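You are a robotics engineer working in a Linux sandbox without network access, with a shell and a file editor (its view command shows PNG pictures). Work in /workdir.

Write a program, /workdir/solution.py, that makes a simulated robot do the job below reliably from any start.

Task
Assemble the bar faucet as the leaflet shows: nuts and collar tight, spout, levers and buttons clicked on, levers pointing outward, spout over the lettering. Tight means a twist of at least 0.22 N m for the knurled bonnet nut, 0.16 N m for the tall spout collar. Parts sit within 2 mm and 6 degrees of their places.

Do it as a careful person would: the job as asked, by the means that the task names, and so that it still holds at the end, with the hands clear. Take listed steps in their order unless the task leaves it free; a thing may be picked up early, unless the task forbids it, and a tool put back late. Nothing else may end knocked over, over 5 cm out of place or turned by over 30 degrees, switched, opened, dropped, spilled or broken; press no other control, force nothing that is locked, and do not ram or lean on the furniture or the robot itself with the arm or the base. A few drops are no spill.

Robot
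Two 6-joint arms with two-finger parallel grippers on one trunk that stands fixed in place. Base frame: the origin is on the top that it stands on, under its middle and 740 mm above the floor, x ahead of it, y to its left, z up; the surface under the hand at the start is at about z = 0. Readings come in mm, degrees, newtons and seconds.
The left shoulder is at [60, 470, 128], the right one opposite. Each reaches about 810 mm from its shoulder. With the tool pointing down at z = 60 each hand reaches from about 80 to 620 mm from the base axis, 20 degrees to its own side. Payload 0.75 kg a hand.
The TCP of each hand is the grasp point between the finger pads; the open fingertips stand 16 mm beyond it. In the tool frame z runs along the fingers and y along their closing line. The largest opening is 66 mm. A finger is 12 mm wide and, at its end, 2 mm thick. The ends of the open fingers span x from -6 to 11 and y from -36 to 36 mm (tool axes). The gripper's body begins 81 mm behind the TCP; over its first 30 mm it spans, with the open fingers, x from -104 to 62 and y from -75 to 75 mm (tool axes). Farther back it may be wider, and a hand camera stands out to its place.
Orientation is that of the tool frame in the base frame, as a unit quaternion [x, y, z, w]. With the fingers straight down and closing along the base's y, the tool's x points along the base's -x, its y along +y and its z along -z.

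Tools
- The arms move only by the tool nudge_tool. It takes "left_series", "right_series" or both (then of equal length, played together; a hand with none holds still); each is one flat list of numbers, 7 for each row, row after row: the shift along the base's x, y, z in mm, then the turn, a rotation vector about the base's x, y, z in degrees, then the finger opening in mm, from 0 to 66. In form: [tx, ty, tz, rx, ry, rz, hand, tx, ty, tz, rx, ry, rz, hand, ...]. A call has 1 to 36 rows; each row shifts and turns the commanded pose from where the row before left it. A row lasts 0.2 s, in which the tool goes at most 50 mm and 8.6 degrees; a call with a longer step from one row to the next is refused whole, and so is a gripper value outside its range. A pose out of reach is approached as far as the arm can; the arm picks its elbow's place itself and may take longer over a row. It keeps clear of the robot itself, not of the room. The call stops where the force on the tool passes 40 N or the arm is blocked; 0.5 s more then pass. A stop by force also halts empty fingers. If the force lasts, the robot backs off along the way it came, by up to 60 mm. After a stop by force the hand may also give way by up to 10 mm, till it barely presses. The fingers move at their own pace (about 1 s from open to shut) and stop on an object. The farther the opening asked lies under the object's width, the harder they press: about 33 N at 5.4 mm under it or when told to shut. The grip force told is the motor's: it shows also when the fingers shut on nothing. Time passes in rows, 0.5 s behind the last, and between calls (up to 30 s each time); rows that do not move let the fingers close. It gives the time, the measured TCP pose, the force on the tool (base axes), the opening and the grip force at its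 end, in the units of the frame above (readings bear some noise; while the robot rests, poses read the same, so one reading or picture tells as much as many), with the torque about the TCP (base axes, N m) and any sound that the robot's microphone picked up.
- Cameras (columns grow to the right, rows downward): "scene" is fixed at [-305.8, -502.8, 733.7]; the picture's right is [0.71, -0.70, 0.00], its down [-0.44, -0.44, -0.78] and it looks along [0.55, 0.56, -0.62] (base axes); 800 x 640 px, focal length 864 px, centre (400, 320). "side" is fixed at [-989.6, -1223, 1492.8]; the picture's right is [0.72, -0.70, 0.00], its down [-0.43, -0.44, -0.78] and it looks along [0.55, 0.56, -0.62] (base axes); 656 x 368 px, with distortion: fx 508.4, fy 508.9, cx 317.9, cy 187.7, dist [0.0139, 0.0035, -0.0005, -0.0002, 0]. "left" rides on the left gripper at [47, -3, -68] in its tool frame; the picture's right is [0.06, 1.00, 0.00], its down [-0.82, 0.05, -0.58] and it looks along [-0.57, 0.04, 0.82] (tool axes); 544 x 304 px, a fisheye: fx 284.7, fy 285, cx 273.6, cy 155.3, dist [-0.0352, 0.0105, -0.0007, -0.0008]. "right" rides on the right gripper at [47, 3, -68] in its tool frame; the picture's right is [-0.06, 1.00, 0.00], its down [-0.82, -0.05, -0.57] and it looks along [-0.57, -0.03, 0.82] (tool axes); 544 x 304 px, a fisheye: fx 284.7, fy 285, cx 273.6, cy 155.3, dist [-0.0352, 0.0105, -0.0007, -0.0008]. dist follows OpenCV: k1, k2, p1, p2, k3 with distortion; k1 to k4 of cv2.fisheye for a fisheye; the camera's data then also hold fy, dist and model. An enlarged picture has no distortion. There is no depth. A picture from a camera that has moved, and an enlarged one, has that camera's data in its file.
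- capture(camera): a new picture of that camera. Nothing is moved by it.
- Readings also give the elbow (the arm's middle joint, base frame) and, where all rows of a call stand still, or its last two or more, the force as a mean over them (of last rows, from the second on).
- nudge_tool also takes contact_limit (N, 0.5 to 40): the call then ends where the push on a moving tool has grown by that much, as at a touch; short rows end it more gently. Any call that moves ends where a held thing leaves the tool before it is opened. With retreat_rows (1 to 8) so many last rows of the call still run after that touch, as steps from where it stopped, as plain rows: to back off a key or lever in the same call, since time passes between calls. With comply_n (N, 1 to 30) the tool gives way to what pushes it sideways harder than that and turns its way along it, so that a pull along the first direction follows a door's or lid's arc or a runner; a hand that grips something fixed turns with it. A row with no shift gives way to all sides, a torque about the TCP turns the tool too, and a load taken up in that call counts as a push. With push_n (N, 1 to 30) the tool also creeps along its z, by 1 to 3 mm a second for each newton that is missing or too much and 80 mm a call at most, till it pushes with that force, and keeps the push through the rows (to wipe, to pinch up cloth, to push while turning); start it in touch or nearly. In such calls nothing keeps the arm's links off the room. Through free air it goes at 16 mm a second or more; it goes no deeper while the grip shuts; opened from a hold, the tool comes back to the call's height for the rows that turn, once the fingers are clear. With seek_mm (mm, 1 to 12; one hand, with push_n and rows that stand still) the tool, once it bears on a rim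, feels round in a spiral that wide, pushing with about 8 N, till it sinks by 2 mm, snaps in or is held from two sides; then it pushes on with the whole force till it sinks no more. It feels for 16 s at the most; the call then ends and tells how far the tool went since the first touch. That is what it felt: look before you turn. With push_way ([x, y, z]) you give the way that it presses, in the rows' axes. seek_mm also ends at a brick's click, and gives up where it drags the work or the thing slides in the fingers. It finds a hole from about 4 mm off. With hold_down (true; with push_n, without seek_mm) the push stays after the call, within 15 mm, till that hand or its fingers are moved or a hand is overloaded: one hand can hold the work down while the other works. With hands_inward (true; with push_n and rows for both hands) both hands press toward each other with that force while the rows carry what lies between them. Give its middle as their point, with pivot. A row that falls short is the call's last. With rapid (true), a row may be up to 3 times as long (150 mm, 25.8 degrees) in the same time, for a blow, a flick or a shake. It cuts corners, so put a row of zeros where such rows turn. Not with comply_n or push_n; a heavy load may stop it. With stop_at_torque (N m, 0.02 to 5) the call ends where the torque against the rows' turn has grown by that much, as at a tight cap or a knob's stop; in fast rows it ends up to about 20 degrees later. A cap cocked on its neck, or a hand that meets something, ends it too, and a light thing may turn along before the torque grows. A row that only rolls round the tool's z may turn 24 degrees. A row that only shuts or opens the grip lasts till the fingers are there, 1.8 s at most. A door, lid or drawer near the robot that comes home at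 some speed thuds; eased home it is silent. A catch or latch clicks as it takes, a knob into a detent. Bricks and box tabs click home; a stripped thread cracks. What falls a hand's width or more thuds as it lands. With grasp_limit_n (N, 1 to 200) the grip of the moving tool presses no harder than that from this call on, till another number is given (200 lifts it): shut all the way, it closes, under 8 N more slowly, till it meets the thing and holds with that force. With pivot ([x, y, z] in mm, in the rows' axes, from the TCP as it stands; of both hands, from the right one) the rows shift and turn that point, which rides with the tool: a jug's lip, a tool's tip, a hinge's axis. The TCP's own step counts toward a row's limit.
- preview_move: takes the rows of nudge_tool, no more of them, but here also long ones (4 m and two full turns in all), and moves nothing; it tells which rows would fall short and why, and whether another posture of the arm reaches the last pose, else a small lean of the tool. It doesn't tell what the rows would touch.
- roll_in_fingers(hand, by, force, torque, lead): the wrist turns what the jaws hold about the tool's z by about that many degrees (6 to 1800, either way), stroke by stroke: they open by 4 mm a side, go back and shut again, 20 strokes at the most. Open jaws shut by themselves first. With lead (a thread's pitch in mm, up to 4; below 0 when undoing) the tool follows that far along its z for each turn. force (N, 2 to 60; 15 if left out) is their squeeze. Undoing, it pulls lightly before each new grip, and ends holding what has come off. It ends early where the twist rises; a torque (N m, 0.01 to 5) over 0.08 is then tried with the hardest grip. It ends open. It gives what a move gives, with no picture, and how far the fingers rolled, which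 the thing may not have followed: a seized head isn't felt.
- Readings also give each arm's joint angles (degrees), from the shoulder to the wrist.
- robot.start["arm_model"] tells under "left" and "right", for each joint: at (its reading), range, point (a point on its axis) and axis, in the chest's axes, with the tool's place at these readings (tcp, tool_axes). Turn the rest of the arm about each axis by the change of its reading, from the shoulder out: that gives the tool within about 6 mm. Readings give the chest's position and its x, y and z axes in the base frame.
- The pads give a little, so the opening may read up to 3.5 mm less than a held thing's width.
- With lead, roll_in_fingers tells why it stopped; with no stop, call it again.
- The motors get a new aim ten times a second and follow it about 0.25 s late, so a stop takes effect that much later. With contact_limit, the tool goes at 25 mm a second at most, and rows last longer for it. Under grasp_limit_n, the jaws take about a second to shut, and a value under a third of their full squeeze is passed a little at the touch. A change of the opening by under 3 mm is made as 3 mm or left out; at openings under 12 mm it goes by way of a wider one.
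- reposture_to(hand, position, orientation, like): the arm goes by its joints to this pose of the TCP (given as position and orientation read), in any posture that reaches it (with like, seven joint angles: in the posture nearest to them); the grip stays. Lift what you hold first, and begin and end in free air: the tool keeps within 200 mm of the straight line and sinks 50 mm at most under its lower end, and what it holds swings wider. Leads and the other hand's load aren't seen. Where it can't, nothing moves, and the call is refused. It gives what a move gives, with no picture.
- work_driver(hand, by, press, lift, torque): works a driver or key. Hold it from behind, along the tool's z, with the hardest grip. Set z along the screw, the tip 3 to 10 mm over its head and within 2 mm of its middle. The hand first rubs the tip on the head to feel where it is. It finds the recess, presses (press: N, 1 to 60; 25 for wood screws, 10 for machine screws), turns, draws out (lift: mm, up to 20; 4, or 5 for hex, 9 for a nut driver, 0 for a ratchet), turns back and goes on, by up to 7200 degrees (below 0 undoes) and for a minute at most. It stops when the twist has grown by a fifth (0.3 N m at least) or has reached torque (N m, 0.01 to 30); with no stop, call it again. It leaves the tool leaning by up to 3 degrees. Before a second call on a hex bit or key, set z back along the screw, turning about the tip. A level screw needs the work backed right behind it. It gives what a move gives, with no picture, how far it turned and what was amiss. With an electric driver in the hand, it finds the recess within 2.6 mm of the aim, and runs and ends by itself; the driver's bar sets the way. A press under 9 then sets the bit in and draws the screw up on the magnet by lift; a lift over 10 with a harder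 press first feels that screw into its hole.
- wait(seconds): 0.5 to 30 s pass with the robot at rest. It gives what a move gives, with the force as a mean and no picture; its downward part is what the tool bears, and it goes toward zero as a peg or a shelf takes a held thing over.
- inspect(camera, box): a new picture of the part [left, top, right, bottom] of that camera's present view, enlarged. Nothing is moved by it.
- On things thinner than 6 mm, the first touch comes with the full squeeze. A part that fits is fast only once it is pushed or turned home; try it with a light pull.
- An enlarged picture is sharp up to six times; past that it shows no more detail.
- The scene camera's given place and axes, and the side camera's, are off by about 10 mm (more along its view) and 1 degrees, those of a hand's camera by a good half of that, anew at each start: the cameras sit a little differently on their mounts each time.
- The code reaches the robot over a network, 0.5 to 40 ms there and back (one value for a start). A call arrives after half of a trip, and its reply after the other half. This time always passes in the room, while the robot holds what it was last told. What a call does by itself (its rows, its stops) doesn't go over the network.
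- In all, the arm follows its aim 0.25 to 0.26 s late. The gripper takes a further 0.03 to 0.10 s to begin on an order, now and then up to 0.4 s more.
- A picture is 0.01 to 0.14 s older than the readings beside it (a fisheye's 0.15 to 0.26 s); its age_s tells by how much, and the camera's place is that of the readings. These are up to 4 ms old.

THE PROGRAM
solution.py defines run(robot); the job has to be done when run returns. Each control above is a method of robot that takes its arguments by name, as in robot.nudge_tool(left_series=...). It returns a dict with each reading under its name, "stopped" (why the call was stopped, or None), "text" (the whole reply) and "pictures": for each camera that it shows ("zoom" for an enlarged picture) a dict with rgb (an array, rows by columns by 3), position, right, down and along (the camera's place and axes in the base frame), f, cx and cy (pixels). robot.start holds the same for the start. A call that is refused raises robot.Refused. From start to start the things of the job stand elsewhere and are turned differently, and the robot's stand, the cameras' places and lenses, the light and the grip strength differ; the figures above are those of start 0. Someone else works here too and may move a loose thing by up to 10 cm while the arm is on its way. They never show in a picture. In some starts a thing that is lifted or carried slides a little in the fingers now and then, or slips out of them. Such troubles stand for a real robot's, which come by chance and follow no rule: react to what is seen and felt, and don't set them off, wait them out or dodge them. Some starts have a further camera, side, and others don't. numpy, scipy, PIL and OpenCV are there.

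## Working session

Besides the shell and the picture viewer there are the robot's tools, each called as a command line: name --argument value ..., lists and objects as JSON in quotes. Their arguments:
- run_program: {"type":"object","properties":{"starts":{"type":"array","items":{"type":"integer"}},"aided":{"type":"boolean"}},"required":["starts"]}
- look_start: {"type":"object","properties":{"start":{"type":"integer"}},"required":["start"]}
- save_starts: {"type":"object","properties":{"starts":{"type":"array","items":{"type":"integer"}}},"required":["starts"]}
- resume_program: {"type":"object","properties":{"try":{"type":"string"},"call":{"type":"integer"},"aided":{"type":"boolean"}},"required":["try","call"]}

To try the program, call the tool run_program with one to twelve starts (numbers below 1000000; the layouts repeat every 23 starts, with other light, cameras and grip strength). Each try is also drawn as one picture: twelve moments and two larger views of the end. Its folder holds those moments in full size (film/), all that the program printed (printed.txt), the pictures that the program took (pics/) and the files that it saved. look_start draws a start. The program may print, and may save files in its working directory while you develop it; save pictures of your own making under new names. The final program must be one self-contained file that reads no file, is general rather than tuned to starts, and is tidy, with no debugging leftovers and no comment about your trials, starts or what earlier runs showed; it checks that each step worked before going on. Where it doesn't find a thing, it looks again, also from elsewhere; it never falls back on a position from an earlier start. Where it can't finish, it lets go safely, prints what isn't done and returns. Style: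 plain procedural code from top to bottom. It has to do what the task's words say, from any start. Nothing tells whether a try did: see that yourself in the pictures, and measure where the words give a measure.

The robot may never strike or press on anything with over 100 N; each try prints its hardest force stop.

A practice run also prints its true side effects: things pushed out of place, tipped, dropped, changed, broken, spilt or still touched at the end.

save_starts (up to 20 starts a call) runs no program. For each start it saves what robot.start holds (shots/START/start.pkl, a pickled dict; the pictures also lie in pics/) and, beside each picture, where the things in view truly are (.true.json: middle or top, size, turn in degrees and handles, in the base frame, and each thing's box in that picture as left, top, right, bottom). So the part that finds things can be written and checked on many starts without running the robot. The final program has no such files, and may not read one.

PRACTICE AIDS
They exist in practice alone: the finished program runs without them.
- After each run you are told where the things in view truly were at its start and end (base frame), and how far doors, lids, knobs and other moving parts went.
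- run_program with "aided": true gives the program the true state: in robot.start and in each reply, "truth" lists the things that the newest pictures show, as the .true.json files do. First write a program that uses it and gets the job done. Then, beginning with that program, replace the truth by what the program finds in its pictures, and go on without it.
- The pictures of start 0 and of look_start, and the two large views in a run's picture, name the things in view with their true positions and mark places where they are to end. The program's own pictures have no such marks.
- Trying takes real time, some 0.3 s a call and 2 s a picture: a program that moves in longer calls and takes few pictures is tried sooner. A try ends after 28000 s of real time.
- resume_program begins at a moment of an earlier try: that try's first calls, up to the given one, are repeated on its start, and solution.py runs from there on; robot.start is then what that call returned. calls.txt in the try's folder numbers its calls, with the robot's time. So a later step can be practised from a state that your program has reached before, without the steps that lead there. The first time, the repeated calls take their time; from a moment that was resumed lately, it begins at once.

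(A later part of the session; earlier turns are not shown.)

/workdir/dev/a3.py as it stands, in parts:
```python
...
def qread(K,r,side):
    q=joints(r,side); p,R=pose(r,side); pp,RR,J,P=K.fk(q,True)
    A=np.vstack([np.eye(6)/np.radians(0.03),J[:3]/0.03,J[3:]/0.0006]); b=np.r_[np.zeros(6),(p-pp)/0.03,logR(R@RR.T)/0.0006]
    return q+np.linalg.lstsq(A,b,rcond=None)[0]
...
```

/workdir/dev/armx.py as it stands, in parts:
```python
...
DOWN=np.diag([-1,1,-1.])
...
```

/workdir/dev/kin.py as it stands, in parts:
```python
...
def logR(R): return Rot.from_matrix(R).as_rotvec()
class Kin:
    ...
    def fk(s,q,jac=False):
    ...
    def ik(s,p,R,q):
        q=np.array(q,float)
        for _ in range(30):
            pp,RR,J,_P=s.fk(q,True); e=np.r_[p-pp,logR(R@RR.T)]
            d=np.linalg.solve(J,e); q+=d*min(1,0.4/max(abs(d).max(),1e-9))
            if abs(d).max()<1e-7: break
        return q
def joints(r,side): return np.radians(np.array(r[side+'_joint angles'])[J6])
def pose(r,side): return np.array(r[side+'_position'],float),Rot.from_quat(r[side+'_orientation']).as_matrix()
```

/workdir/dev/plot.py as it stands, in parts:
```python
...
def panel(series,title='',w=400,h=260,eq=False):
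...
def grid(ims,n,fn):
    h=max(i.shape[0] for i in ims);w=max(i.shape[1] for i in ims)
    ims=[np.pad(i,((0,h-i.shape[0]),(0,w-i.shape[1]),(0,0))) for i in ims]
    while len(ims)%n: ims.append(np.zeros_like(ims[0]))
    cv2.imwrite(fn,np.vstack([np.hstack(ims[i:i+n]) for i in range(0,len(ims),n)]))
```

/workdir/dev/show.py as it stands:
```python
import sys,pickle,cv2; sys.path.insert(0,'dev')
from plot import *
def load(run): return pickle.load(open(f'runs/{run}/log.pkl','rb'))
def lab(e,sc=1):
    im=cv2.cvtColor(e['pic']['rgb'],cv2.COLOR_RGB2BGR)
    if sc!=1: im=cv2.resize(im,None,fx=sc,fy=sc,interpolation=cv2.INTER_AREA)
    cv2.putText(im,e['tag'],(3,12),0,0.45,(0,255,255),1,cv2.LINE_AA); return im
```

View /workdir/start0/pics/000_scene.png

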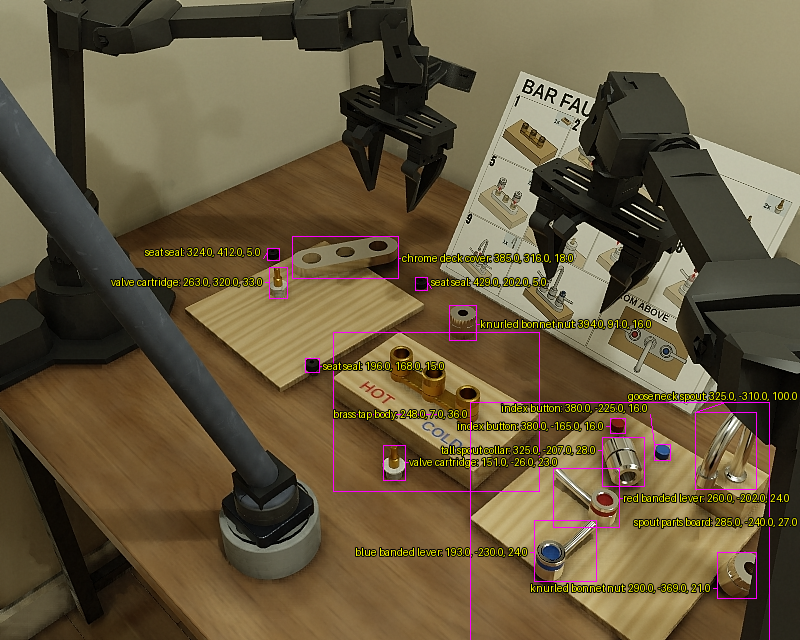

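```bash
cd /workdir; cat dev/e2.py dev/e3.py; python3 -c "
import sys; sys.path.insert(0,'dev')
from show import *
s,L=load('005_start0')
for i,e in enumerate(L): print(i,e['tag'],e['side'],e['cam'],e['pic']['rgb'].shape,end=' | ')
print(s.keys())
import json
print(json.dumps(s['truth'],indent=None)[:3000])
print(s['arm_model'])
"
```

```text
def run(robot):
    L=Arm(robot,'left'); Rr=Arm(robot,'right')
    T={}
    for t in robot.start['truth']: T.setdefault(t['name'],[]).append(t)
    C=lambda n,i=0: np.array(T[n][i]['centre'])
    body=C('brass tap body')
    Rr.go([250,-250,300],DOWN)
    L.go([250,300,260],DOWN)
    sc=robot.start['pictures']['scene']
    for n in T:
        for t in T[n]:
            u,v=proj(sc,t['centre']); h=60 if max(t['size'])<100 else 110
            b=[max(0,u-h),max(0,v-h*.8),min(800,u+h),min(640,v+h*.8)]
            if 'board' not in n: L.snap('scene '+n,[int(x) for x in b],'scene')
    for w in (66,50,36,26,18,10,0):
        L.go(L.p,DOWN,w,still=4); L.snap('fing%d'%w); L.snap('fingz%d'%w,[122,3,425,303])
    L.go(L.p,DOWN,66)
    for n,i,z in (('valve cartridge',0,45),('seat seal',0,35),('chrome deck cover',0,50),('knurled bonnet nut',0,45)):
        c=C(n,i); L.go([c[0],c[1],170],DOWN); L.snap('hi '+n); L.go(c+[20,0,z],DOWN,v=25); L.snap(n); L.snap(n+' z',[174,3,374,203]); L.go([c[0],c[1],170],DOWN)
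    for A,sg in ((L,1),(Rr,-1)):
        for dx,dy,z,rz,ry in ((40,0,220,0,0),(40,0,150,0,0),(30,50,120,0,0),(30,0,120,0,0),(30,-50,120,0,0),(20,0,150,45,0),(0,40,150,90,0),(0,-40,150,-90,0),(20,0,150,-45,0),(40,0,170,0,25),(-10,0,170,0,-20),(80,0,200,0,0),(80,80*sg,200,0,20)):
            A.go([body[0]+dx,body[1]+dy,z],Rz(rz)@Ry(ry)@DOWN); A.snap('cal'); A.snap('calz',[122,3,425,303])
        A.go([250,sg*300,300],DOWN) if sg>0 else None
    for n,i,z in (('red banded lever',0,50),('index button',0,40),('tall spout collar',0,55),('blue banded lever',0,50)):
        c=C(n,i); Rr.go([c[0],c[1],170],DOWN); Rr.snap('hi '+n); Rr.go(c+[20,0,z],DOWN,v=25); Rr.snap(n); Rr.snap(n+' z',[174,3,374,203]); Rr.go([c[0],c[1],170],DOWN)
    save(robot)
def run(robot):
    rng=np.random.default_rng(1)
    L=Arm(robot,'left'); Rr=Arm(robot,'right')
    body=np.array([t for t in robot.start['truth'] if t['name']=='brass tap body'][0]['centre'])
    Rr.go([230,-250,300],DOWN)
    for A,sg in ((L,1),(Rr,-1)):
        P=[]
        for x,y in ((300,330),(380,300),(380,200),(280,220),(200,200),(200,100),(290,110),(370,100),(370,0),(290,0),(220,0),(230,-70),(330,-70)):
            z=(270 if sg<0 and y>150 else rng.uniform(170,260))
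            P.append((x,y*sg,z,rng.uniform(-25,25),rng.uniform(10,35)))
        for i in range(26):
            rz=rng.uniform(-70,70)
            d=Rz(rz)@[rng.uniform(-15,15),0,0]
            P.append((body[0]+d[0],body[1]+rng.uniform(-55,55),rng.uniform(125,190),rz,rng.uniform(-8,8) if i%3 else rng.uniform(10,30)))
        for x,y,z,rz,ry in P:
            A.go([x,y,z],Rz(rz)@Ry(ry)@DOWN); A.snap('cal')
        p=body+[0,0,110]
        A.go(p,DOWN); A.snap('cal')
        for d in ((0,0,-10),(0,0,10),(6,0,0),(-6,0,0),(0,6,0),(0,-6,0),(-6,0,0),(6,0,0)):
            p=p+d; A.go(p,DOWN); A.snap('small')
        A.go([A.p[0],A.p[1],280],DOWN)
        A.go([250,sg*300,300],DOWN)
    save(robot)
0 scene brass tap body left scene (640, 800, 3) | 1 scene chrome deck cover left scene (640, 800, 3) | 2 scene seat seal left scene (640, 800, 3) | 3 scene seat seal left scene (640, 800, 3) | 4 scene seat seal left scene (640, 800, 3) | 5 scene valve cartridge left scene (640, 800, 3) | 6 scene valve cartridge left scene (640, 800, 3) | 7 scene knurled bonnet nut left scene (640, 800, 3) | 8 scene knurled bonnet nut left scene (640, 800, 3) | 9 scene tall spout collar left scene (640, 800, 3) | 10 scene red banded lever left scene (640, 800, 3) | 11 scene blue banded lever left scene (640, 800, 3) | 12 scene index button left scene (640, 800, 3) | 13 scene index button left scene (640, 800, 3) | 14 scene gooseneck spout left scene (640, 800, 3) | 15 fing66 left left (304, 544, 3) | 16 fingz66 left left (544, 544, 3) | 17 fing50 left left (304, 544, 3) | 18 fingz50 left left (544, 544, 3) | 19 fing36 left left (304, 544, 3) | 20 fingz36 left left (544, 544, 3) | 21 fing26 left left (304, 544, 3) | 22 fingz26 left left (544, 544, 3) | 23 fing18 left left (304, 544, 3) | 24 fingz18 left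 left (544, 544, 3) | 25 fing10 left left (304, 544, 3) | 26 fingz10 left left (544, 544, 3) | 27 fing0 left left (304, 544, 3) | 28 fingz0 left left (544, 544, 3) | 29 hi valve cartridge left left (304, 544, 3) | 30 valve cartridge left left (304, 544, 3) | 31 valve cartridge z left left (544, 544, 3) | 32 hi seat seal left left (304, 544, 3) | 33 seat seal left left (304, 544, 3) | 34 seat seal z left left (544, 544, 3) | 35 hi chrome deck cover left left (304, 544, 3) | 36 chrome deck cover left left (304, 544, 3) | 37 chrome deck cover z left left (544, 544, 3) | 38 hi knurled bonnet nut left left (304, 544, 3) | 39 knurled bonnet nut left left (304, 544, 3) | 40 knurled bonnet nut z left left (544, 544, 3) | 41 cal left left (304, 544, 3) | 42 calz left left (544, 544, 3) | 43 cal left left (304, 544, 3) | 44 calz left left (544, 544, 3) | 45 cal left left (304, 544, 3) | 46 calz left left (544, 544, 3) | 47 cal left left (304, 544, 3) | 48 calz left left (544, 544, 3) | 49 cal left left (304, 544, 3) | 50 calz left left (544, 544, 3) | 51 cal left left (304, 544, 3) | 52 calz left left (544, 544, 3) | 53 cal left left (304, 544, 3) | 54 calz left left (544, 544, 3) | 55 cal left left (304, 544, 3) | 56 calz left left (544, 544, 3) | 57 cal left left (304, 544, 3) | 58 calz left left (544, 544, 3) | 59 cal left left (304, 544, 3) | 60 calz left left (544, 544, 3) | 61 cal left left (304, 544, 3) | 62 calz left left (544, 544, 3) | 63 cal left left (304, 544, 3) | 64 calz left left (544, 544, 3) | 65 cal left left (304, 544, 3) | 66 calz left left (544, 544, 3) | 67 cal right right (304, 544, 3) | 68 calz right right (544, 544, 3) | 69 cal right right (304, 544, 3) | 70 calz right right (544, 544, 3) | 71 cal right right (304, 544, 3) | 72 calz right right (544, 544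, 3) | 73 cal right right (304, 544, 3) | 74 calz right right (544, 544, 3) | 75 cal right right (304, 544, 3) | 76 calz right right (544, 544, 3) | 77 cal right right (304, 544, 3) | 78 calz right right (544, 544, 3) | 79 cal right right (304, 544, 3) | 80 calz right right (544, 544, 3) | 81 cal right right (304, 544, 3) | 82 calz right right (544, 544, 3) | 83 cal right right (304, 544, 3) | 84 calz right right (544, 544, 3) | 85 cal right right (304, 544, 3) | 86 calz right right (544, 544, 3) | 87 cal right right (304, 544, 3) | 88 calz right right (544, 544, 3) | 89 cal right right (304, 544, 3) | 90 calz right right (544, 544, 3) | 91 cal right right (304, 544, 3) | 92 calz right right (544, 544, 3) | 93 hi red banded lever right right (304, 544, 3) | 94 red banded lever right right (304, 544, 3) | 95 red banded lever z right right (544, 544, 3) | 96 hi index button right right (304, 544, 3) | 97 index button right right (304, 544, 3) | 98 index button z right right (544, 544, 3) | 99 hi tall spout collar right right (304, 544, 3) | 100 tall spout collar right right (304, 544, 3) | 101 tall spout collar z right right (544, 544, 3) | 102 hi blue banded lever right right (304, 544, 3) | 103 blue banded lever right right (304, 544, 3) | 104 blue banded lever z right right (544, 544, 3) | dict_keys(['stopped', 'text', 'time_s', 'left_position', 'left_orientation', 'left_ft_force', 'left_wrist_torque', 'left_width', 'left_grasp_force', 'left_joint angles', 'left_elbow', 'right_position', 'right_orientation', 'right_ft_force', 'right_wrist_torque', 'right_width', 'right_grasp_force', 'right_joint angles', 'right_elbow', 'chest position', 'chest axes', 'truth', 'pictures', 'arm_model'])
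[{"name": "brass tap body", "centre": [248.0, 7.0, 36.0], "size": [220.0, 120.0, 72.0], "yaw": -88.0, "tilt": 0, "foot_top_z": [0.0, 72.0]}, {"name": "chrome deck cover", "centre": [385.0, 316.0, 18.0], "size": [160.0, 50.0, 16.0], "yaw": 154.0, "tilt": 0, "foot_top_z": [10.0, 26.0]}, {"name": "seat seal", "centre": [196.0, 168.0, 15.0], "size": [18.0, 18.0, 10.0], "yaw": 162.0, "tilt": 0, "foot_top_z": [10.0, 21.0]}, {"name": "seat seal", "centre": [324.0, 412.0, 5.0], "size": [18.0, 18.0, 10.0], "yaw": 70.0, "tilt": 0, "foot_top_z": [0.0, 11.0]}, {"name": "seat seal", "centre": [429.0, 202.0, 5.0], "size": [18.0, 18.0, 10.0], "yaw": 35.0, "tilt": 0, "foot_top_z": [0.0, 11.0]}, {"name": "valve cartridge", "centre": [263.0, 320.0, 33.0], "size": [25.0, 25.0, 46.0], "yaw": -92.0, "tilt": 0, "foot_top_z": [10.0, 56.0]}, {"name": "valve cartridge", "centre": [151.0, -26.0, 23.0], "size": [25.0, 25.0, 46.0], "yaw": 173.0, "tilt": 0, "foot_top_z": [0.0, 46.0]}, {"name": "knurled bonnet nut", "centre": [394.0, 91.0, 16.0], "size": [35.0, 35.0, 32.0], "yaw": -113.0, "tilt": 0, "foot_top_z": [0.0, 32.0]}, {"name": "knurled bonnet nut", "centre": [290.0, -369.0, 21.0], "size": [35.0, 35.0, 32.0], "yaw": 11.0, "tilt": 19, "foot_top_z": [-1.0, 42.0]}, {"name": "tall spout collar", "centre": [325.0, -207.0, 28.0], "size": [35.0, 35.0, 44.0], "yaw": 54.0, "tilt": 90, "foot_top_z": [10.0, 45.0]}, {"name": "red banded lever", "centre": [260.0, -202.0, 24.0], "size": [77.0, 28.0, 28.0], "yaw": -90.0, "tilt": 0, "foot_top_z": [10.0, 38.0]}, {"name": "blue banded lever", "centre": [193.0, -230.0, 24.0], "size": [77.0, 28.0, 28.0], "yaw": -5.0, "tilt": 0, "foot_top_z": [10.0, 38.0]}, {"name": "index button", "centre": [380.0, -165.0, 16.0], "size": [16.0, 16.0, 11.0], "yaw": -90.0, "tilt":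 0, "foot_top_z": [10.0, 21.0]}, {"name": "index button", "centre": [380.0, -225.0, 16.0], "size": [16.0, 16.0, 11.0], "yaw": -90.0, "tilt": 0, "foot_top_z": [10.0, 21.0]}, {"name": "gooseneck spout", "centre": [325.0, -310.0, 100.0], "size": [22.0, 104.0, 176.0], "yaw": -90.0, "tilt": 3, "foot_top_z": [10.0, 191.0]}, {"name": "spout parts board", "centre": [285.0, -240.0, 27.0], "size": [220.0, 250.0, 54.0], "yaw": -90.0, "tilt": 0, "foot_top_z": [0.0, 54.0]}]
{'left': {'at': [50.93, 11.66, 0.0, 75.13, -0.01, 93.89, 50.88], 'range': [[-175.0, 175.0], [-104.0, 70.0], [0.0, 0.0], [2.0, 178.0], [-175.0, 175.0], [-105.0, 126.0], [-175.0, 175.0]], 'point': [[60.0, 470.0, -48.0], [60.0, 470.0, 0.0], [60.0, 470.0, 0.0], [135.0, 377.6, 281.8], [260.8, 222.6, 293.0], [323.8, 145.1, 298.6], [323.0, 146.1, 193.9]], 'axis': [[0.0, 0.0, -1.0], [0.7764, 0.6303, 0.0], [0.0, 0.0, 0.0], [0.7764, 0.6303, 0.0], [-0.6293, 0.7751, -0.056], [0.7764, 0.6303, 0.0002], [0.0073, -0.0093, 0.9999]], 'slides': [False, False, False, False, False, False, False], 'tcp': [322.4, 147.0, 98.9], 'tool_axes': [[-1.0, 0.0001, 0.0065], [0.0002, 1.0, 0.0093], [-0.0065, 0.0093, -0.9999]]}, 'right': {'at': [51.82, 16.29, 0.0, 68.65, -0.14, 95.82, 51.78], 'range': [[-175.0, 175.0], [-104.0, 70.0], [0.0, 0.0], [2.0, 178.0], [-175.0, 175.0], [-105.0, 126.0], [-175.0, 175.0]], 'point': [[60.0, -470.0, -48.0], [60.0, -470.0, 0.0], [60.0, -470.0, 0.0], [147.3, -358.9, 271.3], [270.5, -202.3, 289.0], [332.0, -124.0, 297.8], [331.4, -125.3, 193.1]], 'axis': [[0.0, 0.0, 1.0], [-0.7861, 0.6181, 0.0], [0.0, 0.0, 0.0], [-0.7861, 0.6181, 0.0], [0.6157, 0.783, 0.0883], [-0.786, 0.6183, -0.0025], [-0.0062, -0.0118, -0.9999]], 'slides': [False, False, False, False, False, False, False], 'tcp': [330.9, -126.4, 98.1], 'tool_axes':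 [[-1.0, 0.0003, 0.0054], [0.0002, 0.9999, -0.0118], [-0.0054, -0.0118, -0.9999]]}}
```

```bash
cd /workdir; python3 -c "
import sys; sys.path.insert(0,'dev')
from show import *
s,L=load('005_start0')
grid([lab(L[i],0.75) for i in (16,20,28,31,34,37,40,95,98,101,104,46)],4,'m0.png')
grid([lab(L[i],0.6) for i in (0,1,5,7,9,10,12,14)],4,'m1.png')
"
```

```text
(no output)
```

View /workdir/m0.png

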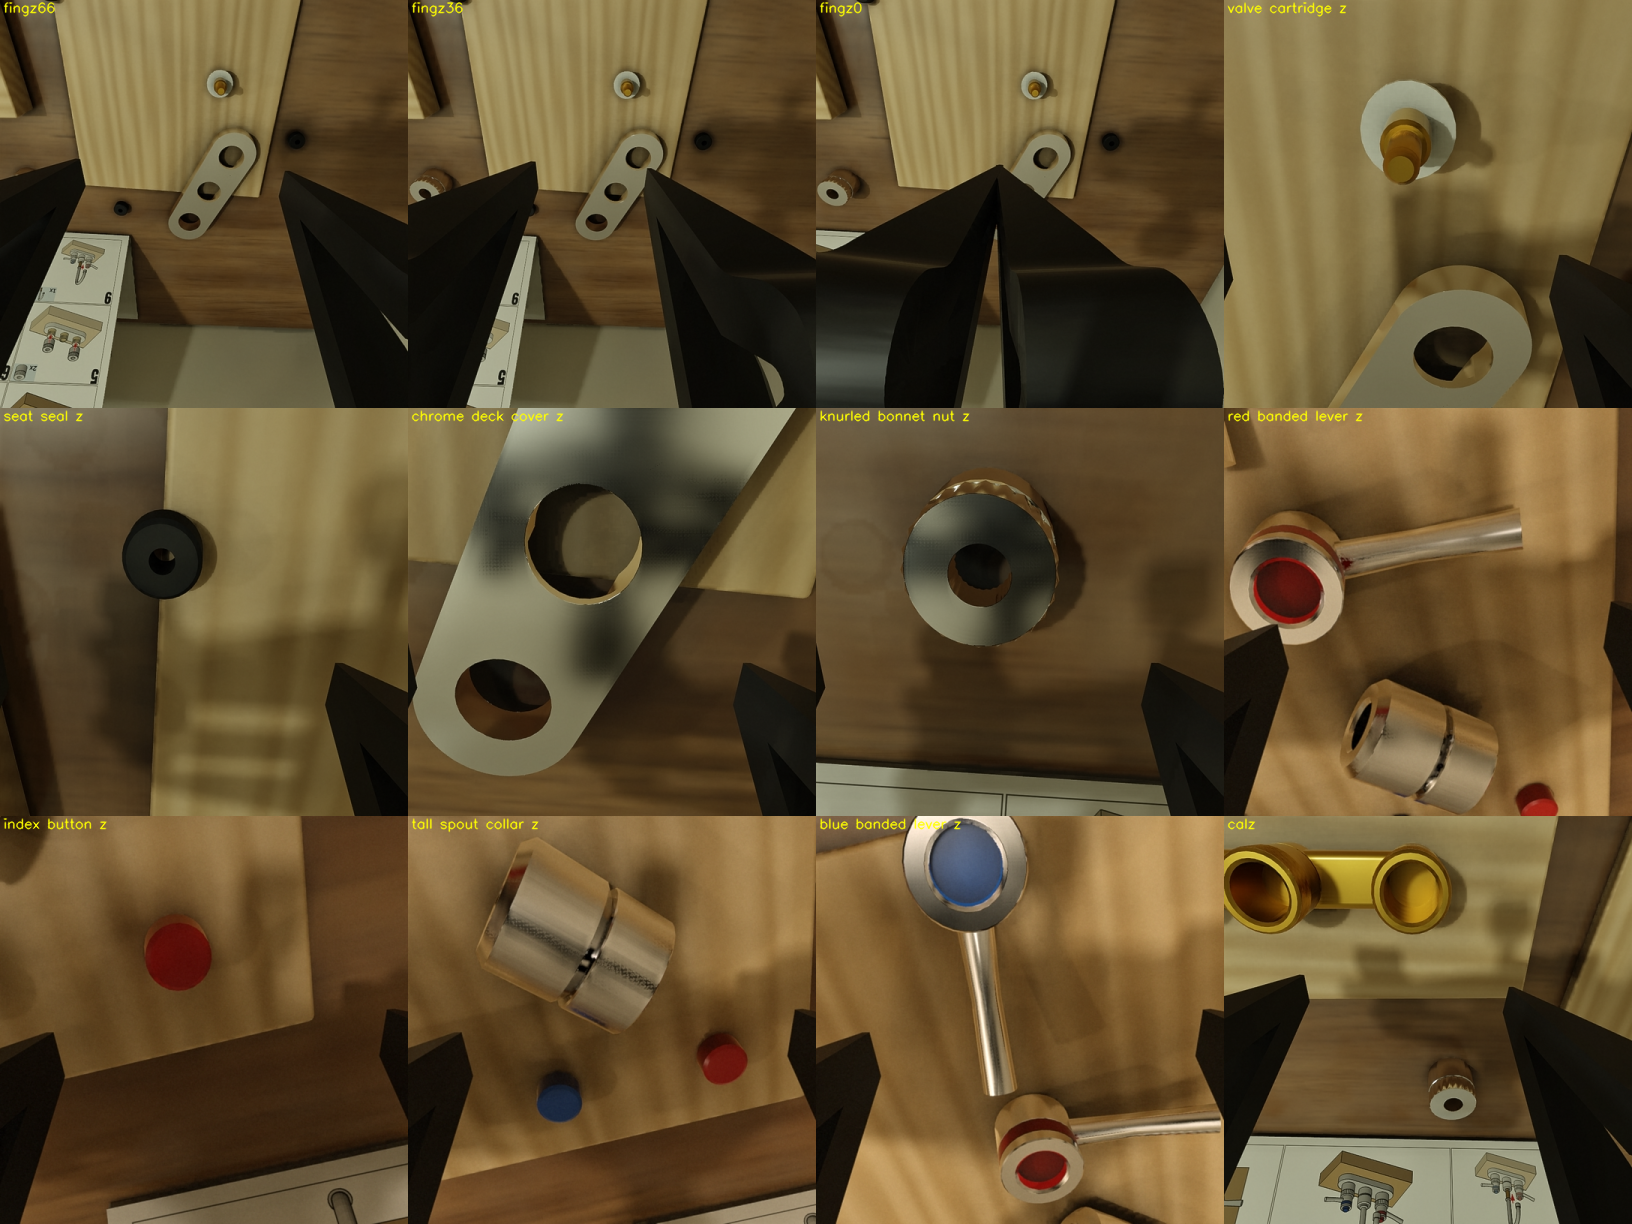

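View /workdir/m1.png

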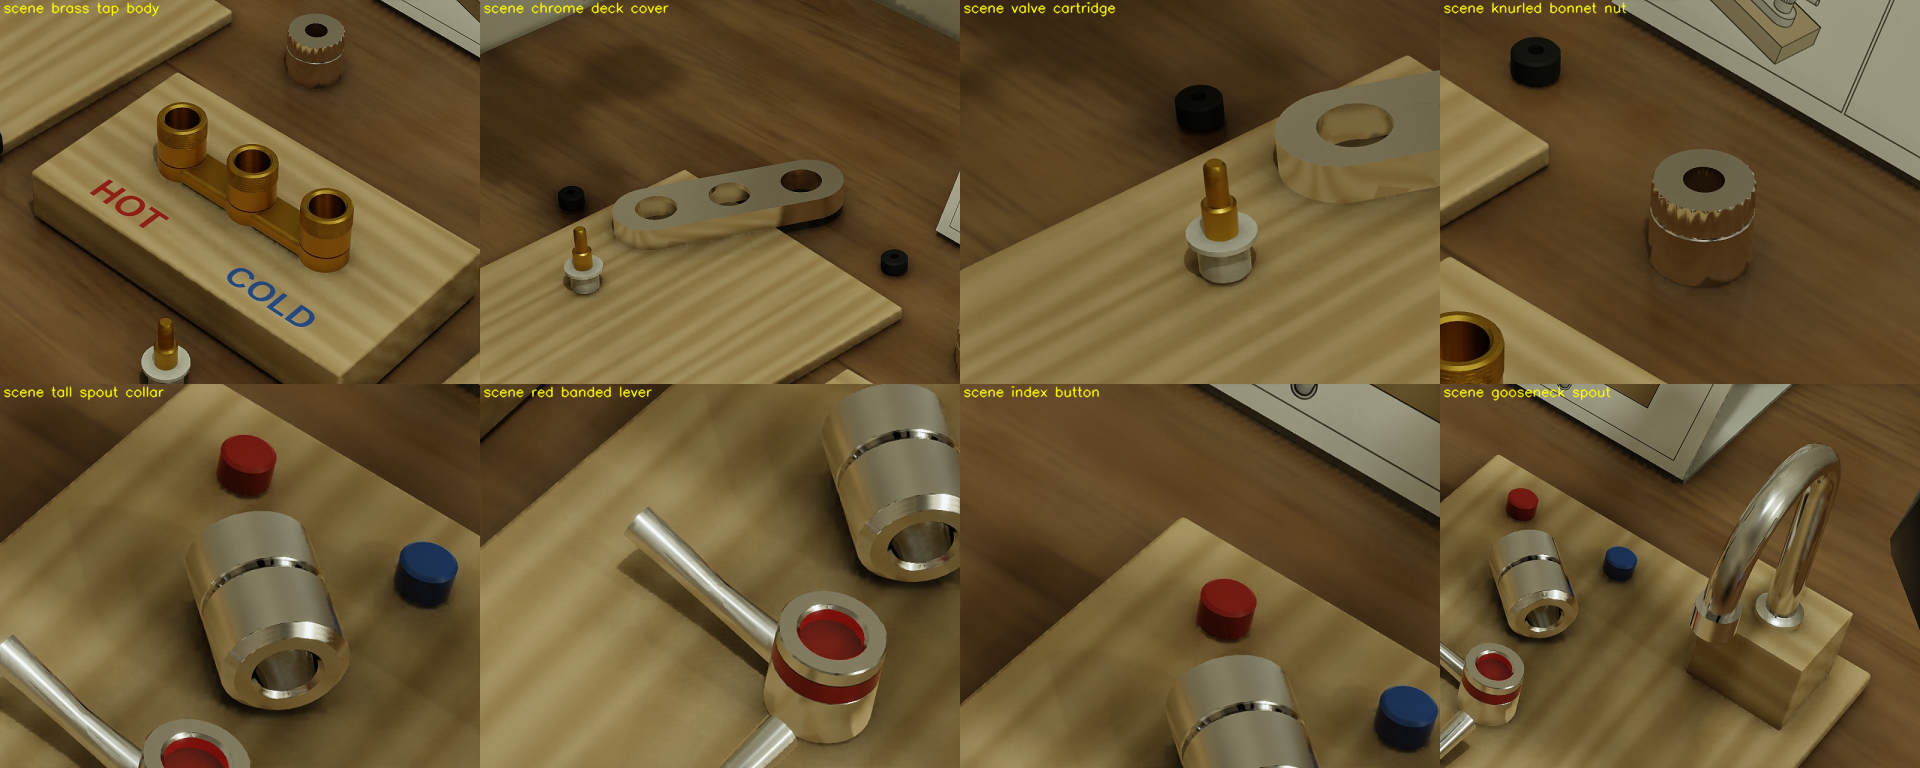

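```bash
cd /workdir; cat dev/e1.py; cat > dev/e4.py <<'EOF'
def run(robot):
    side='right'; K=Kin(robot.start,side); D=[]
    def rec(tag,r,qc): D.append((tag,{k:v for k,v in r.items() if k not in('pictures','truth')},qc.copy()))
    robot.nudge_tool(left_series=[-10,30,0,0,0,0,66]*4)
    p=np.array([290,-20,140.]); R=DOWN
    r=robot.reposture_to(hand=side,position=list(p),orientation=list(Rot.from_matrix(R).as_quat()))
    print(r['text'])
    qc=K.ik(p,R,joints(r,side)); rec('rep',r,qc)
    for i in range(3): r=robot.wait(seconds=1); rec('wait',r,qc)
    def go(q,tag,n=1,still=0):
        nonlocal qc
        p0,R0=K.fk(qc); p1,R1=K.fk(q); qc=q.copy()
        row=[*map(float,(p1-p0)/n),*map(float,np.degrees(logR(R1@R0.T))/n),66]
        r=robot.nudge_tool(right_series=row*n+[0,0,0,0,0,0,66]*still); rec(tag,r,qc); return r
    for i in range(3): r=go(qc,'zero')
    print(r['text'])
    for j,st in ((1,.4),(2,.15),(4,.2),(0,.12),(3,.25)):
        for sg in [1]*9+[-1]*14+[1]*5:
            go(qc+np.eye(6)[j]*np.radians(st)*sg,'j%d'%j,1,1)
        r=robot.wait(seconds=2); rec('wait',r,qc)
    pickle.dump((dict(robot.start),D),open('log.pkl','wb'))
EOF
cat dev/kin.py dev/armx.py dev/e4.py > solution.py
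```

```text
import pickle,time
def run(robot):
    s=robot.start; side='left'; K=Kin(s,side)
    p,R=pose(s,side); qc=K.ik(p,R,joints(s,side)); log=[]
    def go(qs,tag):
        nonlocal p,R,qc
        ser=[]
        for q in qs:
            p2,R2=K.fk(q); ser+=[*map(float,p2-p),*map(float,np.degrees(logR(R2@R.T))),66]; p,R,qc=p2,R2,q
        r=robot.nudge_tool(left_series=ser)
        log.append((tag,qc.copy(),{k:v for k,v in r.items() if k!='pictures'}))
    q1=K.ik(np.array([300,30,120.]),np.diag([-1,1,-1.]),qc); q0=qc.copy()
    go([q0+(q1-q0)*f for f in np.linspace(0,1,7)[1:]],'to')
    for j,(st,n) in enumerate([(0.15,6),(0.4,7),(0.2,6),(0.4,6),(0.3,6),(0.4,6)]):
        for sg,m in ((1,n),(-1,n+2),(1,3)):
            for i in range(m):
                q=qc.copy(); q[j]+=sg*np.radians(st); go([q],j)
    pickle.dump((dict(s),log),open('log.pkl','wb'))
    print(time.time())
```

run_program --starts '[0,2]'

```text
start 0: the program ran to its end; ended at 151 s after 153 calls; force stops 0; side effects: none; picture: runs/007_start0/film.png
truly, at the start (base frame, mm): brass tap body middle [248.0, 7.0, 36.0], turned -88.0 degrees; chrome deck cover middle [385.0, 316.0, 18.0], turned 154.0 degrees; seat seal middle [196.0, 168.0, 15.0], turned 162.0 degrees; seat seal middle [324.0, 412.0, 5.0], turned 70.0 degrees; seat seal middle [429.0, 202.0, 5.0], turned 35.0 degrees; valve cartridge middle [263.0, 320.0, 33.0], turned -92.0 degrees; valve cartridge middle [151.0, -26.0, 23.0], turned 173.0 degrees; knurled bonnet nut middle [394.0, 91.0, 16.0], turned -113.0 degrees; knurled bonnet nut middle [290.0, -369.0, 21.0], turned 11.0 degrees; tall spout collar middle [325.0, -207.0, 28.0], turned 54.0 degrees; red banded lever middle [260.0, -202.0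, 24.0], turned -90.0 degrees; blue banded lever middle [193.0, -230.0, 24.0], turned -5.0 degrees; index button middle [380.0, -165.0, 16.0], turned -90.0 degrees; index button middle [380.0, -225.0, 16.0], turned -90.0 degrees; gooseneck spout middle [325.0, -310.0, 100.0], turned -90.0 degrees; spout parts board middle [285.0, -240.0, 27.0], turned -90.0 degrees
truly, at the end (base frame, mm): brass tap body middle [248.0, 7.0, 36.0], turned -88.0 degrees; chrome deck cover middle [385.0, 316.0, 18.0], turned 154.0 degrees; seat seal middle [196.0, 168.0, 15.0], turned 162.0 degrees; seat seal middle [324.0, 412.0, 5.0], turned 70.0 degrees; seat seal middle [429.0, 202.0, 5.0], turned 35.0 degrees; valve cartridge middle [263.0, 320.0, 33.0], turned -92.0 degrees; valve cartridge middle [151.0, -26.0, 23.0], turned 173.0 degrees; knurled bonnet nut middle [394.0, 91.0, 16.0], turned -113.0 degrees; knurled bonnet nut middle [290.0, -369.0, 21.0], turned 11.0 degrees; tall spout collar middle [325.0, -207.0, 28.0], turned 54.0 degrees; red banded lever middle [260.0, -202.0, 24.0], turned -90.0 degrees; blue banded lever middle [193.0, -230.0, 24.0], turned -5.0 degrees; index button middle [380.0, -165.0, 16.0], turned -90.0 degrees; index button middle [380.0, -225.0, 16.0], turned -90.0 degrees; gooseneck spout middle [325.0, -310.0, 100.0], turned -90.0 degrees; valve parts board middle [272.0, 274.0, 5.0], turned -92.0 degrees
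time_s: 2.5
left_position: [282.7, 267.2, 224.9]
left_orientation: [0.001, 1.0, 0.008, -0.008]
left_ft_force: [9.4, -10.6, 6.4]
left_wrist_torque: [0.34, 0.24, 0.07]
left_width: 66.0
left_grasp_force: 0.0
left_joint angles: [42.3, -10.2, 0.0, 102.0, 0.0, 89.4, 42.2]
left_elbow: [64.1, 465.9, 433.9]
right_position: [289.5, -25.9, 133.9]
right_orientation: [-0.001, 1.0, -0.009, -0.004]
right_ft_force: [-9.7, -19.7, -5.4]
right_wrist_torque: [-0.35, 0.03, 0.03]
right_width: 66.0
right_grasp_force: 0.2
right_joint angles: [62.7, 30.9, 0.0, 63.2, 0.0, 87.1, 62.6]
right_elbow: [154.0, -287.9, 355.1]
chest position: [-0.0, -0.0, 128.1]
chest axes: [[1.0, 0.0, 0.0], [0.0, 1.0, 0.0], [0.0, 0.0, 1.0]]
time_s: 9.2
left_position: [282.3, 267.7, 224.7]
left_orientation: [0.0, 1.0, 0.007, -0.007]
left_ft_force: [6.7, -7.1, 2.1]
left_mean force: [6.94, -6.63, 3.44]
left_wrist_torque: [0.25, 0.2, 0.01]
left_width: 66.0
left_grasp_force: 0.1
left_joint angles: [42.3, -10.3, 0.0, 102.2, 0.0, 89.3, 42.2]
left_elbow: [63.9, 467.2, 433.8]
right_position: [289.7, -23.4, 133.3]
right_orientation: [-0.001, 1.0, -0.007, -0.004]
right_ft_force: [-4.9, -12.1, -2.1]
right_mean force: [-5.62, -12.16, -1.26]
right_wrist_torque: [-0.28, 0.06, 0.04]
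right_width: 66.0
right_grasp_force: 0.1
right_joint angles: [62.8, 31.2, 0.0, 62.8, 0.0, 87.0, 62.6]
right_elbow: [154.0, -286.9, 354.0]
right joints allow a turn about the tool's z of: [110.0, -230.0]
chest position: [-0.0, -0.0, 128.1]
chest axes: [[1.0, 0.0, 0.0], [0.0, 1.0, 0.0], [0.0, 0.0, 1.0]]

start 2: the program ran to its end; ended at 150 s after 153 calls; force stops 0; side effects: none; picture: runs/007_start2/film.png
truly, at the start (base frame, mm): brass tap body middle [275.0, -40.0, 36.0], turned -90.0 degrees; chrome deck cover middle [112.0, 312.0, 8.0], turned -114.0 degrees; seat seal middle [173.0, 56.0, 5.0], turned -58.0 degrees; seat seal middle [366.0, 9.0, 5.0], turned -154.0 degrees; seat seal middle [205.0, 381.0, 5.0], turned -103.0 degrees; valve cartridge middle [275.0, 255.0, 33.0], turned -90.0 degrees; valve cartridge middle [365.0, 79.0, 23.0], turned 113.0 degrees; knurled bonnet nut middle [409.0, -87.0, 16.0], turned -84.0 degrees; knurled bonnet nut middle [230.0, -431.0, 16.0], turned -109.0 degrees; tall spout collar middle [66.0, -298.0, 18.0], turned -33.0 degrees; red banded lever middle [260.0, -252.0, 24.0], turned -90.0 degrees; blue banded lever middle [97.0, -197.0, 14.0], turned -142.0 degrees; index button middle [380.0, -215.0, 16.0], turned -90.0 degrees; index button middle [380.0, -275.0, 16.0], turned -90.0 degrees; gooseneck spout middle [325.0, -360.0, 100.0], turned -90.0 degrees; spout parts board middle [285.0, -290.0, 27.0], turned -90.0 degrees
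truly, at the end (base frame, mm): brass tap body middle [275.0, -40.0, 36.0], turned -90.0 degrees; chrome deck cover middle [112.0, 312.0, 8.0], turned -114.0 degrees; seat seal middle [173.0, 56.0, 5.0], turned -58.0 degrees; seat seal middle [366.0, 9.0, 5.0], turned -154.0 degrees; seat seal middle [205.0, 381.0, 5.0], turned -103.0 degrees; valve cartridge middle [275.0, 255.0, 33.0], turned -90.0 degrees; valve cartridge middle [365.0, 79.0, 23.0], turned 113.0 degrees; knurled bonnet nut middle [409.0, -87.0, 16.0], turned -84.0 degrees; knurled bonnet nut middle [230.0, -431.0, 16.0], turned -109.0 degrees; tall spout collar middle [66.0, -298.0, 18.0], turned -33.0 degrees; red banded lever middle [260.0, -252.0, 24.0], turned -90.0 degrees; blue banded lever middle [97.0, -197.0, 14.0], turned -142.0 degrees; index button middle [380.0, -215.0, 16.0], turned -90.0 degrees; index button middle [380.0, -275.0, 16.0], turned -90.0 degrees; gooseneck spout middle [325.0, -360.0, 100.0], turned -90.0 degrees; valve parts board middle [285.0, 210.0, 5.0], turned -90.0 degrees
time_s: 2.7
left_position: [306.8, 192.1, 222.9]
left_orientation: [0.0, 1.0, 0.009, -0.008]
left_ft_force: [10.9, -13.3, 6.5]
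left_wrist_torque: [0.32, 0.24, 0.05]
left_width: 66.1
left_grasp_force: 0.0
left_joint angles: [48.4, 3.2, 0.0, 87.1, 0.0, 91.1, 48.4]
left_elbow: [110.9, 412.9, 424.0]
right_position: [289.6, -24.5, 133.6]
right_orientation: [-0.002, 1.0, -0.009, -0.004]
right_ft_force: [-9.8, -19.0, -4.4]
right_wrist_torque: [-0.29, 0.11, 0.03]
right_width: 66.1
right_grasp_force: 0.1
right_joint angles: [62.7, 31.0, 0.0, 63.0, 0.0, 87.1, 62.5]
right_elbow: [154.1, -287.2, 354.0]
chest position: [-0.1, -0.0, 128.0]
chest axes: [[1.0, 0.0, 0.0], [0.0, 1.0, 0.0], [0.0, 0.0, 1.0]]
time_s: 9.3
left_position: [306.4, 192.7, 223.0]
left_orientation: [-0.001, 1.0, 0.009, -0.007]
left_ft_force: [8.0, -9.3, 3.7]
left_mean force: [8.16, -9.95, 3.27]
left_wrist_torque: [0.2, 0.2, 0.03]
left_width: 66.1
left_grasp_force: 0.0
left_joint angles: [48.4, 3.1, 0.0, 87.3, 0.0, 91.0, 48.4]
left_elbow: [110.0, 414.1, 424.1]
right_position: [289.3, -22.3, 133.4]
right_orientation: [-0.002, 1.0, -0.007, -0.003]
right_ft_force: [-5.6, -12.1, 0.3]
right_mean force: [-5.3, -12.13, -1.09]
right_wrist_torque: [-0.2, 0.07, 0.03]
right_width: 66.1
right_grasp_force: 0.0
right_joint angles: [62.9, 31.3, 0.0, 62.6, 0.0, 87.0, 62.6]
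right_elbow: [153.8, -286.0, 354.1]
right joints allow a turn about the tool's z of: [110.0, -230.0]
chest position: [-0.1, -0.0, 128.0]
chest axes: [[1.0, 0.0, 0.0], [0.0, 1.0, 0.0], [0.0, 0.0, 1.0]]
```

```bash
cd /workdir; cat > dev/b1.py <<'EOF'
import sys; sys.path.insert(0,'dev')
from show import *; from kin import *; from a3 import qread
np.set_printoptions(precision=2,suppress=True,linewidth=170)
s,D=load('007_start0'); K=Kin(s,'right')
Q=np.degrees([qread(K,r,'right') for t,r,qc in D]); C=np.degrees([qc for t,r,qc in D]); T=np.array([r['time_s'] for t,r,qc in D])
tau=[]
for (t,r,qc),q in zip(D,Q):
    p,R,J,P=K.fk(np.radians(q),True); tau.append(J[:3].T@np.array(r['right_ft_force'])/1000+J[3:].T@np.array(r['right_wrist_torque']))
tau=np.array(tau)
grid([panel([(T,Q[:,j]-C[0,j]),(T,C[:,j]-C[0,j])],'q%d blue, cmd green'%j,800,200) if k==0 else panel([(C[:,j]-Q[:,j],tau[:,j])],'tau vs cmd-q %d'%j,500,200) for j in range(6) for k in(0,1)],2,'m0.png')
EOF
python3 dev/b1.py
```

```text
(no output)
```

View /workdir/m0.png

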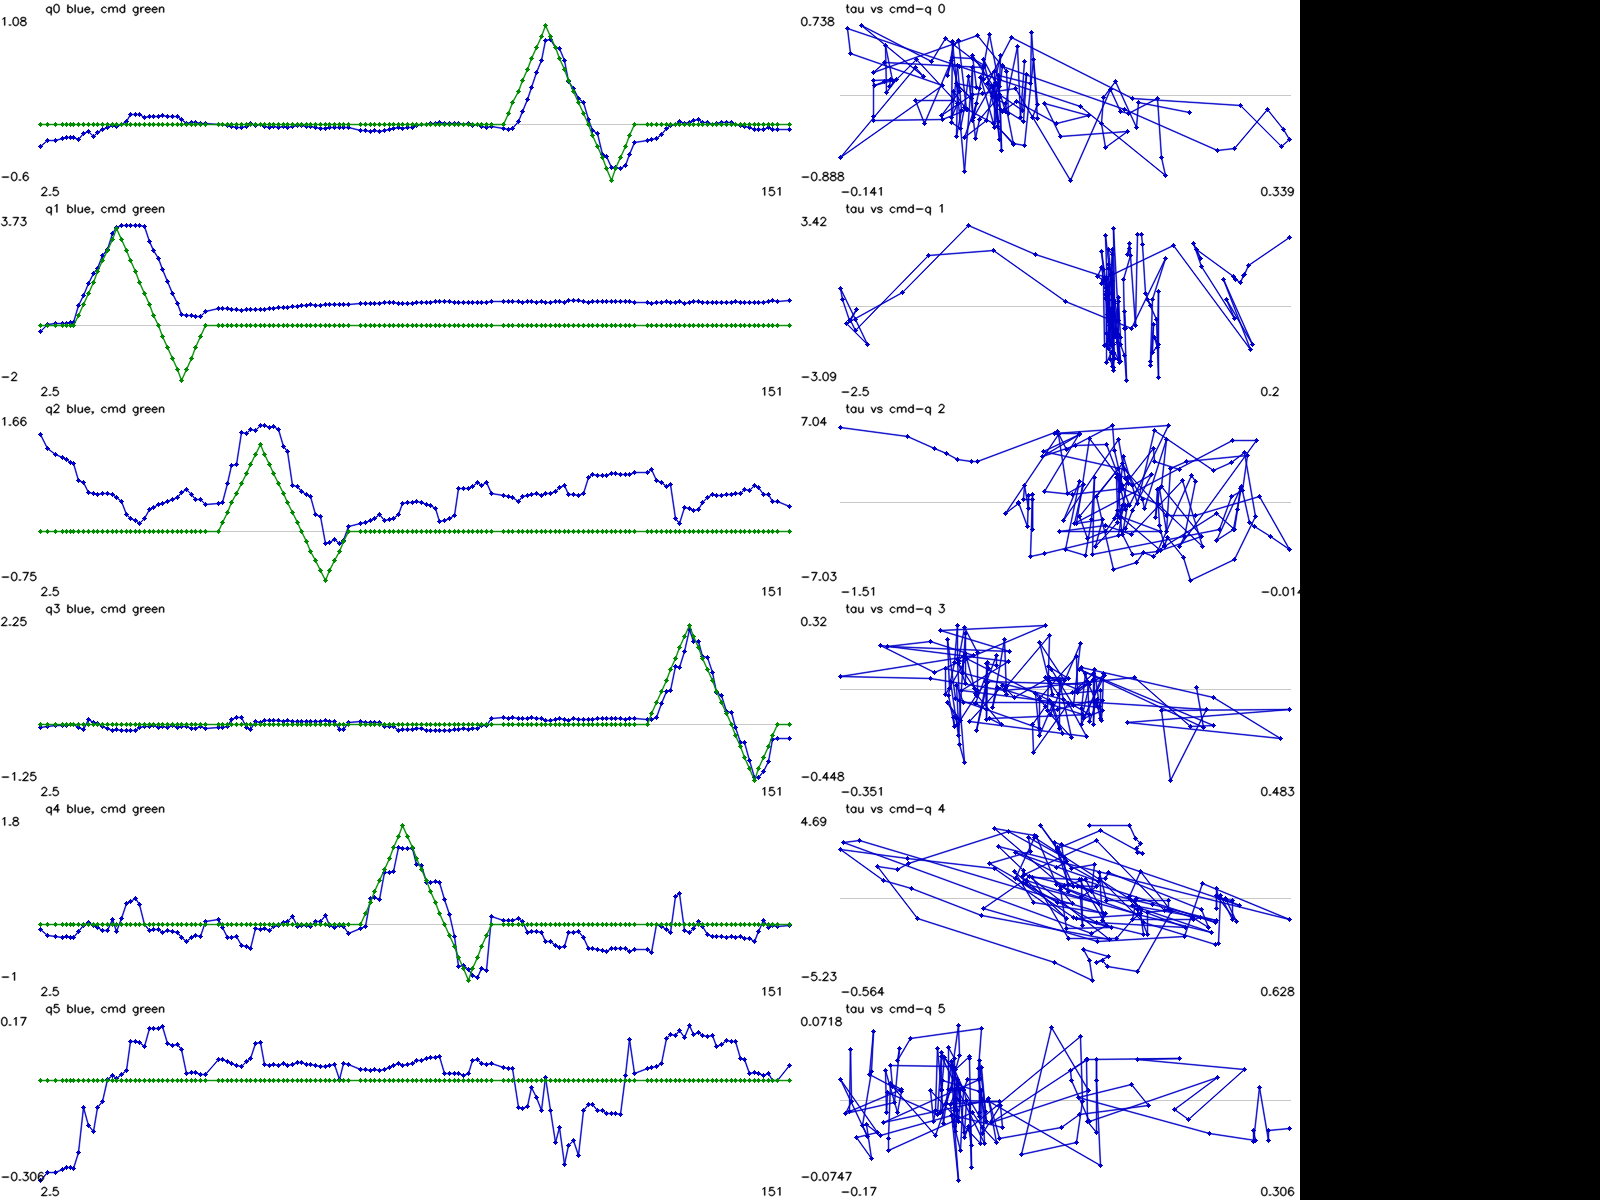

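```bash
cd /workdir; cat >> dev/b1.py <<'EOF'
u=np.array([230,450,0.]); u/=np.linalg.norm(u); w=np.cross([0,0,1],u); B=np.array([u,w,[0,0,1]])
E=np.array([B@(pose(r,'right')[0]-K.fk(qc)[0]) for t,r,qc in D]); A=np.degrees([B@logR(pose(r,'right')[1]@K.fk(qc)[1].T) for t,r,qc in D])
Pp=np.array([B@(pose(r,'right')[0]-K.fk(D[0][2])[0]) for t,r,qc in D])
F=np.array([B@r['right_ft_force'] for t,r,qc in D]); M=np.array([B@r['right_wrist_torque'] for t,r,qc in D])
grid([panel([(T,X[:,j]) for j in range(3)],n+' radial blue, tangent green, z red',1400,230) for n,X in(('pos',Pp),('err',E),('rot err',A),('F',F),('M',M))],1,'m0.png')
EOF
python3 dev/b1.py
```

```text
(no output)
```

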